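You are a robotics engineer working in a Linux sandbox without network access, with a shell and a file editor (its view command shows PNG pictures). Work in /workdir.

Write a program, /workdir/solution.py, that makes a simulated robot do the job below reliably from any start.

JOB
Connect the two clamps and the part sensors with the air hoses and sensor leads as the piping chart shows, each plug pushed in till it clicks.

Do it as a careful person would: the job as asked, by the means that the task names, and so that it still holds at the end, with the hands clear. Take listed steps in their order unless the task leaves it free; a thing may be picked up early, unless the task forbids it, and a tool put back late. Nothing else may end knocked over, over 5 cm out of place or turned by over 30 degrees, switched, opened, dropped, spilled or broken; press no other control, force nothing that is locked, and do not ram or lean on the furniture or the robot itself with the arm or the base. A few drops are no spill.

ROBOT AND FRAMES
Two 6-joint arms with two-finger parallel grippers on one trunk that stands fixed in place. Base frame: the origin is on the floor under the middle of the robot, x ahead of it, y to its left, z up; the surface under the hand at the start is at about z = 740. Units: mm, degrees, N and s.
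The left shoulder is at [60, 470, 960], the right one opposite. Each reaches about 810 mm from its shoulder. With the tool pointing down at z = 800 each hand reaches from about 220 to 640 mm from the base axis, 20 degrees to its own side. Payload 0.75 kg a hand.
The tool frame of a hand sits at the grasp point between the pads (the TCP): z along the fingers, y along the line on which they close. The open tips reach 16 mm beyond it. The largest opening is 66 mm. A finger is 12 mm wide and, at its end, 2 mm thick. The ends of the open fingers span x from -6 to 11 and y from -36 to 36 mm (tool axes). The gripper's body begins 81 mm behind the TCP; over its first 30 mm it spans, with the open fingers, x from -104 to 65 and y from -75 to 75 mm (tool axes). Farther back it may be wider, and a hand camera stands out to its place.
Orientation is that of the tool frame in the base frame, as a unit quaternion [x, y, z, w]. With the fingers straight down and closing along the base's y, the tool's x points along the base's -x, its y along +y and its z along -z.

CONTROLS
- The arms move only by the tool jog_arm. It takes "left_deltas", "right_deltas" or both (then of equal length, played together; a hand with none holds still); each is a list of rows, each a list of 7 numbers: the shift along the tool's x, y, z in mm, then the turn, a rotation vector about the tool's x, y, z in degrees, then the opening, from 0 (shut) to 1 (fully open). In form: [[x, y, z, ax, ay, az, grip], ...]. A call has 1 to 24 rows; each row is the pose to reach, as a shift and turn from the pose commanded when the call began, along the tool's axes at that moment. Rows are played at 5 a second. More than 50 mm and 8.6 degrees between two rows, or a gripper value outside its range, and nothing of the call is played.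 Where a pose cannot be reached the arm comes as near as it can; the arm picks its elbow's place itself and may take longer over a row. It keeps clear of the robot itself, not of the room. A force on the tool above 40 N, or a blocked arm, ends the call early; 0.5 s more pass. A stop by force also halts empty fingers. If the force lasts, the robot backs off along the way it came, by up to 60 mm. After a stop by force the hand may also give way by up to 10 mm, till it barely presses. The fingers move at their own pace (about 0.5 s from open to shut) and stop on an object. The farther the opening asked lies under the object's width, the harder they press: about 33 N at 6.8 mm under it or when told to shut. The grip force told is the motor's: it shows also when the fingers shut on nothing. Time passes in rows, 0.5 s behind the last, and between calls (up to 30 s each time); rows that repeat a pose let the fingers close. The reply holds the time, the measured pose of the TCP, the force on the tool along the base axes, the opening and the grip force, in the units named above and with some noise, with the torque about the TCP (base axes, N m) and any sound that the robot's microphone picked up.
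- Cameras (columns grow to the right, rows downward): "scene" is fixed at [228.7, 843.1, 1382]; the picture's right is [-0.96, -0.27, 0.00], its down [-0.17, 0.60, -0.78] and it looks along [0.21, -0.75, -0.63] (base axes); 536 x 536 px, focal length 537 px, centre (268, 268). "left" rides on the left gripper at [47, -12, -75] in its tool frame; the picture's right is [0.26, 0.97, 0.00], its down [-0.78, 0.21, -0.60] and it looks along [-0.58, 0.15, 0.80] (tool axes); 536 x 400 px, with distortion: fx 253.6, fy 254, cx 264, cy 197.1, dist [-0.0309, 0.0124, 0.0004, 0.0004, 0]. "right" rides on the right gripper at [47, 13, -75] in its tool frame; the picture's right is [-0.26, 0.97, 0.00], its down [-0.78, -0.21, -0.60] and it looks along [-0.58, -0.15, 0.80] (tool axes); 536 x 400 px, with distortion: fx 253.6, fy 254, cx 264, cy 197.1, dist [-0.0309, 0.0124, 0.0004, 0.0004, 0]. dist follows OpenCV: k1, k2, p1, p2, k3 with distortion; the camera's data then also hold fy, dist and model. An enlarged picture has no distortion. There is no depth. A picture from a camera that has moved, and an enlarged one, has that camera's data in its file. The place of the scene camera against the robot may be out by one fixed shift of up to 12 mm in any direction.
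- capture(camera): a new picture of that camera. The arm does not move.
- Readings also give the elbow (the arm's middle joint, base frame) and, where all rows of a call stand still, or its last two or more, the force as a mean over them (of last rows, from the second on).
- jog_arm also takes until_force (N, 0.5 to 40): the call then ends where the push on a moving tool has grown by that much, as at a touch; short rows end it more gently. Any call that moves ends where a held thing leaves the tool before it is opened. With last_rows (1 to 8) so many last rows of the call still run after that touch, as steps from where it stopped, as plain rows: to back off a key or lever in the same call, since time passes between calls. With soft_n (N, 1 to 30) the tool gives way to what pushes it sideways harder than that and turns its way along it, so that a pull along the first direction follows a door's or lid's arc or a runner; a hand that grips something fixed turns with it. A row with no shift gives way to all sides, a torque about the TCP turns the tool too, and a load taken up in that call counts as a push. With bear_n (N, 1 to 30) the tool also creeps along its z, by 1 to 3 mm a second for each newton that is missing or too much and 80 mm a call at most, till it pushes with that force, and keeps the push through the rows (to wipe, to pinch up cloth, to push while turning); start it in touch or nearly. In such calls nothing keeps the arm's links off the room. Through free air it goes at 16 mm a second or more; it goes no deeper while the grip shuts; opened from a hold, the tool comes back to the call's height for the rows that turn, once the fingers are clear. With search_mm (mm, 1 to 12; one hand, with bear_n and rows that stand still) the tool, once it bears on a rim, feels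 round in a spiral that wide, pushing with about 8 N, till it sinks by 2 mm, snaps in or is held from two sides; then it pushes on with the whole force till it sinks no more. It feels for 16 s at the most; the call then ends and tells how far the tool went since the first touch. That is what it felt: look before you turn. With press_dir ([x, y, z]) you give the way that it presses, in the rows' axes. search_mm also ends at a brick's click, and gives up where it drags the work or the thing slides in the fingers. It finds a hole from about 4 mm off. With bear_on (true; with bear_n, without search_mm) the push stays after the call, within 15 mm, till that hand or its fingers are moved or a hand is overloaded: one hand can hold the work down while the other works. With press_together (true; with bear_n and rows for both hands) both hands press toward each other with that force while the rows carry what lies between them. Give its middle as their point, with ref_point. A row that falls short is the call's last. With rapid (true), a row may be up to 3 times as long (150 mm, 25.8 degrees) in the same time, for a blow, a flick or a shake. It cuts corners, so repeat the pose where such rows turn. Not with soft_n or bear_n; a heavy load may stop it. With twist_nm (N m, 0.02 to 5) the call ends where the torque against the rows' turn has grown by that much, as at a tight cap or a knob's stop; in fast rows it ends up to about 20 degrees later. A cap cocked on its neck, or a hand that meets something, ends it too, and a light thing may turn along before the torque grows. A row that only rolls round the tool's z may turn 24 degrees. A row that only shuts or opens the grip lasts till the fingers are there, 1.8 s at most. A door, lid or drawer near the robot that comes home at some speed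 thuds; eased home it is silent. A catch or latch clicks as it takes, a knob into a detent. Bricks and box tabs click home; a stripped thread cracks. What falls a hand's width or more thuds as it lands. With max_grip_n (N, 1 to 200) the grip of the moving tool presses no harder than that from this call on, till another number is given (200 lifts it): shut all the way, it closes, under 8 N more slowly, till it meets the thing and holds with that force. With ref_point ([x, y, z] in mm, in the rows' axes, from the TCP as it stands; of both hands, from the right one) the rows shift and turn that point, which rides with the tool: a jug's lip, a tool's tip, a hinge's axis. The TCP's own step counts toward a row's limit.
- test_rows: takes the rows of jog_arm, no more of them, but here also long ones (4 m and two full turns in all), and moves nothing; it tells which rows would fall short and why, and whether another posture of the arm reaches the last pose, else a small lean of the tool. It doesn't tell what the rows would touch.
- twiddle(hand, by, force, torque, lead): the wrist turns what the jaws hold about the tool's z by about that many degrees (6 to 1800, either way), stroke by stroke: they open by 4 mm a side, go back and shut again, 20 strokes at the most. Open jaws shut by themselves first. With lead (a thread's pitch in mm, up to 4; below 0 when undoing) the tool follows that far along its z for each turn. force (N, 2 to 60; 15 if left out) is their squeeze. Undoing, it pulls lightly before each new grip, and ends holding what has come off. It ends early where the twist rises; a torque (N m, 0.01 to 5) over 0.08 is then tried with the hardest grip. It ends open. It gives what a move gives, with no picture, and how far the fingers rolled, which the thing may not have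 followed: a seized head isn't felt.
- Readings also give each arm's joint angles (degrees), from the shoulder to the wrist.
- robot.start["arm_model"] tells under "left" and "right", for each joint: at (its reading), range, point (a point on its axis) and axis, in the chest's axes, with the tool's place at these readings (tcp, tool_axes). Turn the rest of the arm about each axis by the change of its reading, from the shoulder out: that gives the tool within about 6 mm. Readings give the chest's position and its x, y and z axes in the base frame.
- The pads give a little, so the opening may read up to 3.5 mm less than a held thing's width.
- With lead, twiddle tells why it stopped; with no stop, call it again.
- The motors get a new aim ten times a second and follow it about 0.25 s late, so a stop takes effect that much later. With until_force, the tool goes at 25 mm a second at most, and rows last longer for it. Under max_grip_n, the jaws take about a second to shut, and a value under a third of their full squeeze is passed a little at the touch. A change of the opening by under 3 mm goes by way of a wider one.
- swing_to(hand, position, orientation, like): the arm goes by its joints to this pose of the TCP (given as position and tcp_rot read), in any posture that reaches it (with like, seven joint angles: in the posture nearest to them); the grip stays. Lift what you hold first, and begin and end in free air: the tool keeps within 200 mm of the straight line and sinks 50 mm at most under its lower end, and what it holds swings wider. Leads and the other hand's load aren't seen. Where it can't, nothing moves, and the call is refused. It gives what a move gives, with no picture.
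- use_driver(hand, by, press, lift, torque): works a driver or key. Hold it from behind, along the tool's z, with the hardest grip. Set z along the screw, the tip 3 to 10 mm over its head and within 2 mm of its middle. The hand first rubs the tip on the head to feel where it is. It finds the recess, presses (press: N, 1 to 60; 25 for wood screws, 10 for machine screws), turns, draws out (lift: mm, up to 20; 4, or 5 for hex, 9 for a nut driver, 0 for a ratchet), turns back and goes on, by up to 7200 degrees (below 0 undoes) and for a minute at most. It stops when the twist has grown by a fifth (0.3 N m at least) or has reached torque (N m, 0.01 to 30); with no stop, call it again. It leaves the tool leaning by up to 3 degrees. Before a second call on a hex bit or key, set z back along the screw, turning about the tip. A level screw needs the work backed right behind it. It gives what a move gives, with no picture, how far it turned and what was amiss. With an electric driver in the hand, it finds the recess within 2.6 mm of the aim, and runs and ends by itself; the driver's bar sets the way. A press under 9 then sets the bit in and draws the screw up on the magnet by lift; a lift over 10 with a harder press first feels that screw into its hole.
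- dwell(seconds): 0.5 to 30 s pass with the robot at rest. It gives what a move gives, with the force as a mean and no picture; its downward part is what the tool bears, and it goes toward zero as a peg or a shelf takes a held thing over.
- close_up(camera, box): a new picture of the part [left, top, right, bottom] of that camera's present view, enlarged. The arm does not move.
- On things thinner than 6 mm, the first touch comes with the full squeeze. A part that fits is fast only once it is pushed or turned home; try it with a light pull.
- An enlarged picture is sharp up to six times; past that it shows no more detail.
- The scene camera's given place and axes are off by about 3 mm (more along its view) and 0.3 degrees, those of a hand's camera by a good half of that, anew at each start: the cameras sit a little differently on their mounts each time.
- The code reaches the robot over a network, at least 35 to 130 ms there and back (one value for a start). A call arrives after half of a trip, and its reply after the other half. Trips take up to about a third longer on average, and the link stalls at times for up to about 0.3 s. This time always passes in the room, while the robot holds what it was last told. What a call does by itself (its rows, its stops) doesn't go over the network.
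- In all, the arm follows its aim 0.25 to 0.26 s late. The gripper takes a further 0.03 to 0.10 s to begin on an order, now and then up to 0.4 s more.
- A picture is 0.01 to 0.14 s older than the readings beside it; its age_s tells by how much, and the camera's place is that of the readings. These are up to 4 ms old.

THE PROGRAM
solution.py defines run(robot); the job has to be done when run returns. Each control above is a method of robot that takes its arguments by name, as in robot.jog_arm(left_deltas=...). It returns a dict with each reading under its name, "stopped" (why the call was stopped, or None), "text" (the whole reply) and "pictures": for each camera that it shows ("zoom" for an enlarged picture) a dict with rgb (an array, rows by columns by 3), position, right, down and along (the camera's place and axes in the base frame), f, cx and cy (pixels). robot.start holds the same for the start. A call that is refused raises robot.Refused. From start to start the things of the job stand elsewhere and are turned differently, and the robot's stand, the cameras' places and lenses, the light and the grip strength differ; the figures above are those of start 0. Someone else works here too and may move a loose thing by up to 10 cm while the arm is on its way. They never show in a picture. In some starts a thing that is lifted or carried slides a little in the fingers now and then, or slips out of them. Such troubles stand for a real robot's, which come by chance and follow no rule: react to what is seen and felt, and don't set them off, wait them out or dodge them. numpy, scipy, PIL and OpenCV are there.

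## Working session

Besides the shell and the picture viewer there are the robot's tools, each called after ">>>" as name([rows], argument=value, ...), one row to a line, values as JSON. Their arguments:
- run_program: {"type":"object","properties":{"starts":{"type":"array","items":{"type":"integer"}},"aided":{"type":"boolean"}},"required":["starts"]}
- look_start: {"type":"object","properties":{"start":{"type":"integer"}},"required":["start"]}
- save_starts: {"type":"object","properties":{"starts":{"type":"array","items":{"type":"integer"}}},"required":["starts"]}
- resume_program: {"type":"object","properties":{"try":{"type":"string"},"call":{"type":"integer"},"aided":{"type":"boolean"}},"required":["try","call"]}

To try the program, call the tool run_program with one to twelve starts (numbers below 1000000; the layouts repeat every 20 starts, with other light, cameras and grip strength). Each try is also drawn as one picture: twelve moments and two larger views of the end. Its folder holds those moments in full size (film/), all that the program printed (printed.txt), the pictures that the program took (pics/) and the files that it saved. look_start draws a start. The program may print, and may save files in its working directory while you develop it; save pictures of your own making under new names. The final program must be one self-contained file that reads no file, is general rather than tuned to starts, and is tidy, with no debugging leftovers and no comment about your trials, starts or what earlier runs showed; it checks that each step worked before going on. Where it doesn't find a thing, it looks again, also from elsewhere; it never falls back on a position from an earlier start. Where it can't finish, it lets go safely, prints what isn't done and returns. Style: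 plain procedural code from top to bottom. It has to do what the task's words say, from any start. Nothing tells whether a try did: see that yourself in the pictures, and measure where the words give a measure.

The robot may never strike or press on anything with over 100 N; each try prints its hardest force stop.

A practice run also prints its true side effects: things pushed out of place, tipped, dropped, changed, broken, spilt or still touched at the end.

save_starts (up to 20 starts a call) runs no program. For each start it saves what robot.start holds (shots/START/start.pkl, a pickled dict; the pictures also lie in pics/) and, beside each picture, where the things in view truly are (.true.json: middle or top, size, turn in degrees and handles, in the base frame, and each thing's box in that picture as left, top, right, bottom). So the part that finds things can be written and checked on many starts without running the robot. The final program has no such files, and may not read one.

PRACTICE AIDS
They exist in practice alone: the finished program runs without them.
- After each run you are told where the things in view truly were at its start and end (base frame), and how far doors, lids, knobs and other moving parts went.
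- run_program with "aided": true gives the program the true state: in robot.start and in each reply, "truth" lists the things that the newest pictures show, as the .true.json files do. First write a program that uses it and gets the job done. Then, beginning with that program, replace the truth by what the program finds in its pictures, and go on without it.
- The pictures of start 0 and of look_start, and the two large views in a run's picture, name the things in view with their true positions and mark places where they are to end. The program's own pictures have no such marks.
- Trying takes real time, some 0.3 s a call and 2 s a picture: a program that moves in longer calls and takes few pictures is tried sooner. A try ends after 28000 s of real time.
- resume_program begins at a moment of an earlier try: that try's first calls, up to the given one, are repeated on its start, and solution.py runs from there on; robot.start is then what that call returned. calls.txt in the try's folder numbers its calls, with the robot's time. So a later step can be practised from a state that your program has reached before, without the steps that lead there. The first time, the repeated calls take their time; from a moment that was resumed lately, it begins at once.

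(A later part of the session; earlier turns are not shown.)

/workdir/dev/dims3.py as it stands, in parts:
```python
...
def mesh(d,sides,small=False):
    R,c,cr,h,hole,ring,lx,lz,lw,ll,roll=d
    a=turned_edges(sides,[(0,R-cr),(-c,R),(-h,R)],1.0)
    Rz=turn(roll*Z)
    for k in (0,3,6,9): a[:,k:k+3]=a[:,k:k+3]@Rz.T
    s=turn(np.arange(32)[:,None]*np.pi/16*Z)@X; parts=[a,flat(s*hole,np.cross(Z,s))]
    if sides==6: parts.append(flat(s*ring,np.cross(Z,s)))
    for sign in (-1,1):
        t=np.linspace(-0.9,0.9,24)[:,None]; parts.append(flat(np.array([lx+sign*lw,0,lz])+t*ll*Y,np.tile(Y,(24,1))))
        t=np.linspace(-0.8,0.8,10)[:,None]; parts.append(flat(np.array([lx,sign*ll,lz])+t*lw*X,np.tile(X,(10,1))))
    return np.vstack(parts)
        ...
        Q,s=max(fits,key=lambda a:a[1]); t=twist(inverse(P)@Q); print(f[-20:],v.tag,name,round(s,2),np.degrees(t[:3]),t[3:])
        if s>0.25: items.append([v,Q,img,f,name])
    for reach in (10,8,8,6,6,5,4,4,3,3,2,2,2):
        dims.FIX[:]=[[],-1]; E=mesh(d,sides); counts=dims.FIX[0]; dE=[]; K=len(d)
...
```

View /workdir/tmp/a.png

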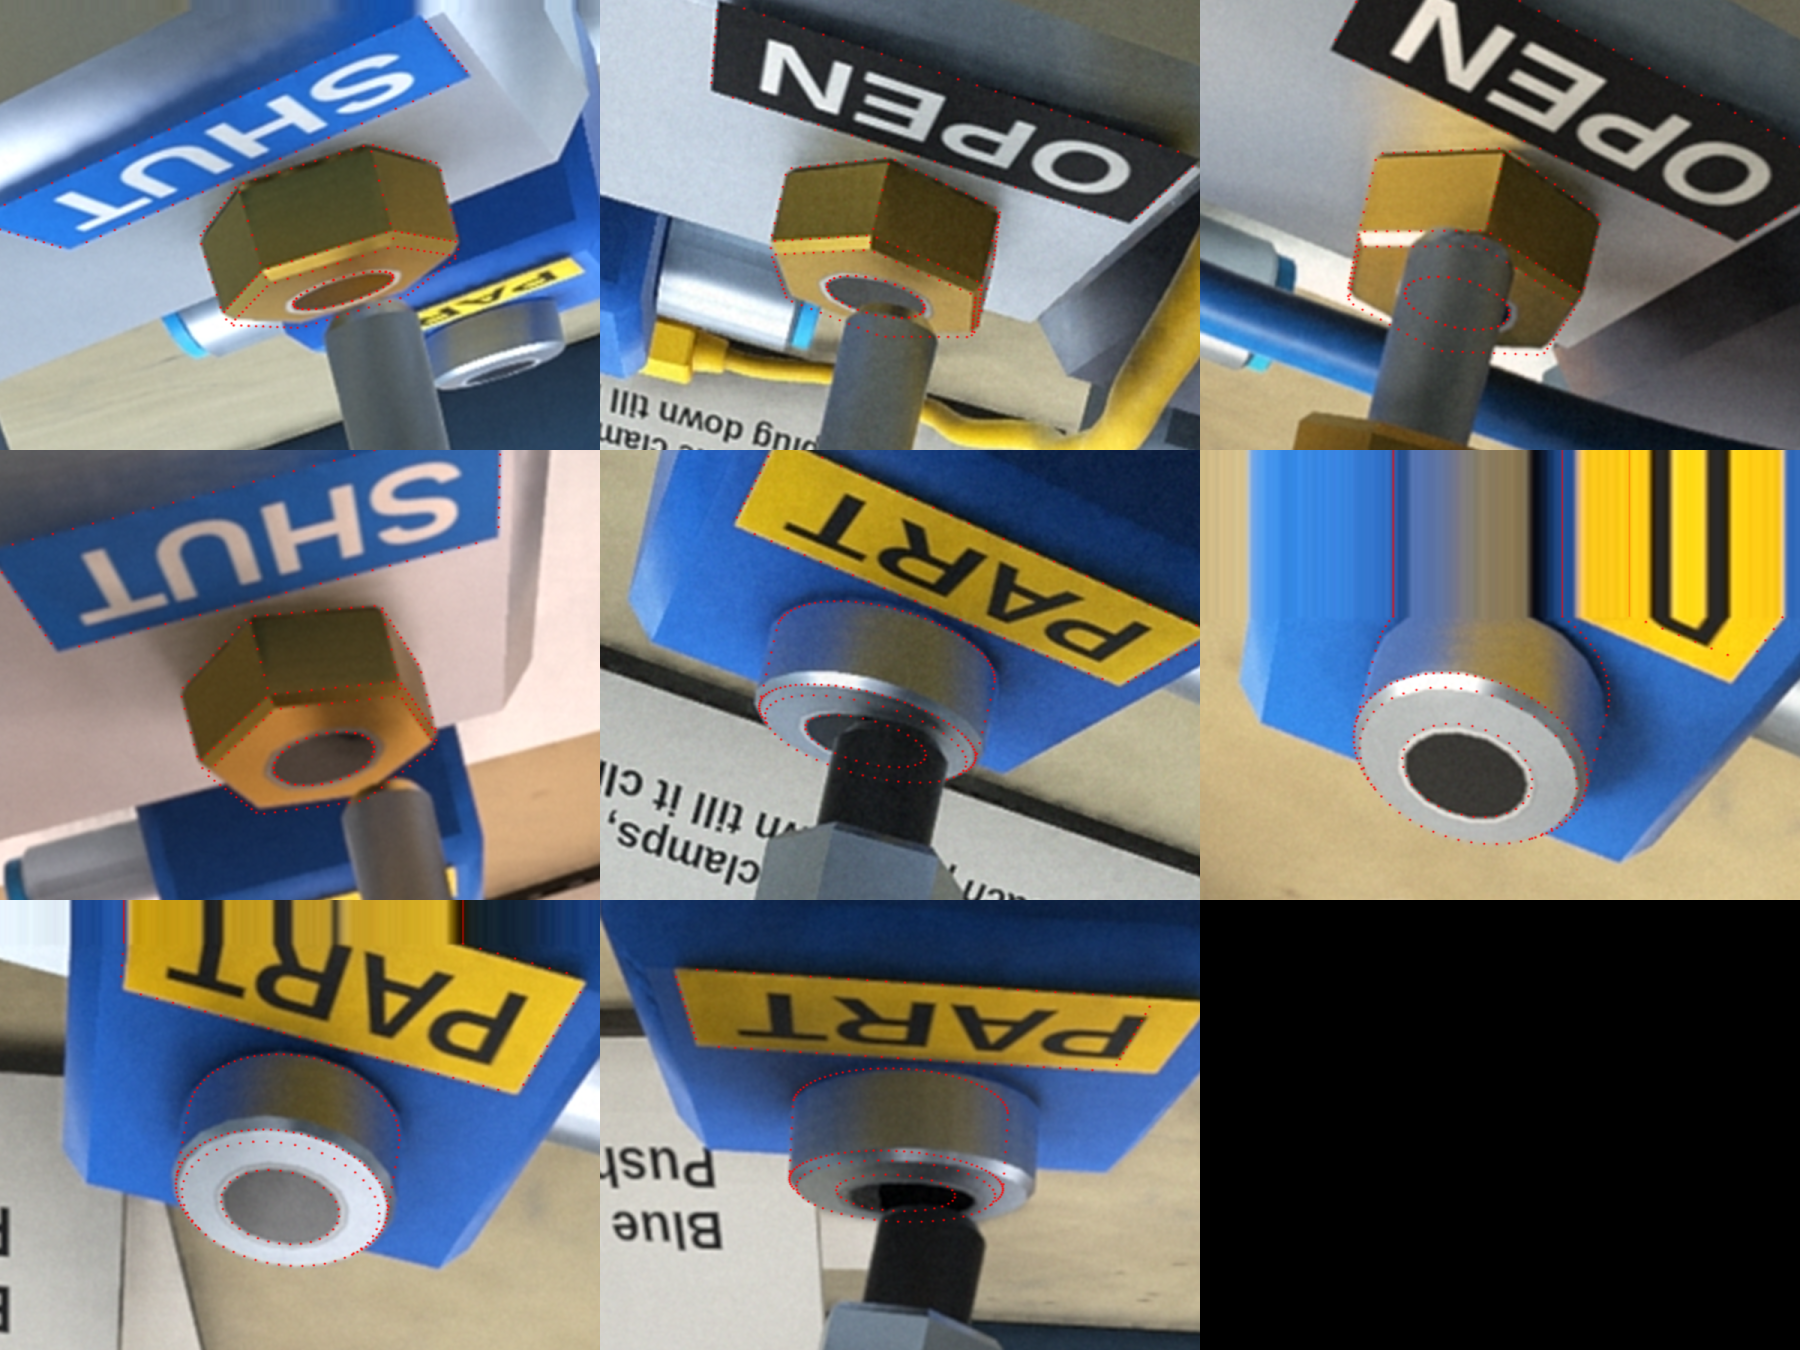

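```bash
cd /workdir/dev; sed -i 's/^D={6:.*/D={6:np.array([10.5,1,1,7,4.35,5.1,-18,-6.85,5.9,17,0.26]),48:np.array([10.5,1,1,7,5.25,6,-18,-6.85,5.9,17,0])}/; s/if sides==6: parts.append(flat(s\*ring/if 1: parts.append(flat(s*ring/; s/for reach in (10,8,8,6,6,5,4,4,3,3,2,2,2):/for reach in (4,4,3,3,3,2,2,2,2):/; s/if s>0.25/if s>0.42/' dims3.py;  timeout 500 python3 dims3.py | tail -70 | cut -c1-330 | grep -v 'blue\|black'
```

```text
6 {'R': 10.5, 'c': 0.98, 'cr': 0.61, 'h': 6.94, 'hole': 4.41, 'ring': 5.06, 'lx': -18.01, 'lz': -6.91, 'lw': 6.04, 'll': 17.0, 'roll': 0.25} [0.65, 0.63, 0.54, 0.59, 0.49, 0.58, 0.68, 0.6, 0.58, 0.57, 0.57, 0.62, 0.53, 0.52, 0.65, 0.65, 0.66, 0.69, 0.68, 0.49, 0.65, 0.57, 0.67]
/012_start0/v015.pkl hover yellow left PART 0.38 [-0.2  0.2 -0.4] [ 0.1 -1.  -0.6]
/012_start0/v016.pkl low yellow left PART 0.51 [-0.  -1.   0.1] [ 0.5 -0.9 -0.4]
/012_start0/v017.pkl in yellow left PART 0.44 [ 0.  -0.9  0.3] [ 1.5 -0.9 -1. ]
/012_start0/v018.pkl hover yellow left PART 0.44 [ 0.1 -0.8  0.2] [ 0.5 -1.2 -0.7]
/012_start0/v019.pkl low yellow left PART 0.5 [-0.1 -0.6 -0.1] [-0.  -1.  -0.3]
012_start10/v015.pkl hover yellow left PART 0.43 [ 0.2  0.3 -0.2] [-1.2  0.7 -1.4]
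012_start10/v016.pkl low yellow left PART 0.47 [ 0.2 -0.9  0. ] [-1.5  0.7 -1.6]
012_start10/v017.pkl in yellow left PART 0.4 [ 0.1 -0.4 -0.3] [-1.6  0.7 -1.6]
012_start10/v018.pkl hover yellow left PART 0.41 [ 0.1 -0.6 -0.2] [-1.8  0.7 -1.6]
/012_start5/v015.pkl hover yellow left PART 0.45 [ 0.   0.4 -0.3] [-0.4 -0.9 -0.6]
/012_start5/v016.pkl low yellow left PART 0.5 [ 0.3 -0.7  0.3] [-1.1 -1.4 -0. ]
/012_start5/v017.pkl in yellow left PART 0.47 [ 0.3 -0.5  0.2] [-1.  -1.6 -0.4]
/012_start5/v018.pkl hover yellow left PART 0.49 [ 0.2 -0.6  0.2] [-1.2 -1.2 -0.1]
/012_start5/v020.pkl in yellow left PART 0.0 [0. 0. 0.] [-3.4 -0.  13.8]
/012_start5/v021.pkl hover yellow left PART 0.0 [ 0.  0. -0.] [-3.3 -0.2 13.9]
/012_start5/v022.pkl low yellow left PART 0.49 [ 0.2 -0.2  0.3] [-1.  -1.7 -0.1]
/012_start5/v030.pkl hover yellow left ARM 0.22 [-0.1  0.8 -0. ] [-2.  -1.4 -0.6]
/012_start5/v034.pkl low yellow left ARM 0.54 [-0.   0.5 -0.3] [-1.7 -0.7 -1.2]
/012_start5/v036.pkl hover yellow left ARM 0.51 [ 0.2 -0.5  0.3] [-2.  -0.6 -1.2]
48 {'R': 10.39, 'c': 1.17, 'cr': 0.97, 'h': 6.8, 'hole': 5.48, 'ring': 5.48, 'lx': -17.88, 'lz': -7.04, 'lw': 6.07, 'll': 17.0, 'roll': -0.0} [0.73, 0.62, 0.65, 0.73, 0.62, 0.72, 0.74, 0.76, 0.76, 0.75, 0.75, 0.65, 0.76]
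```

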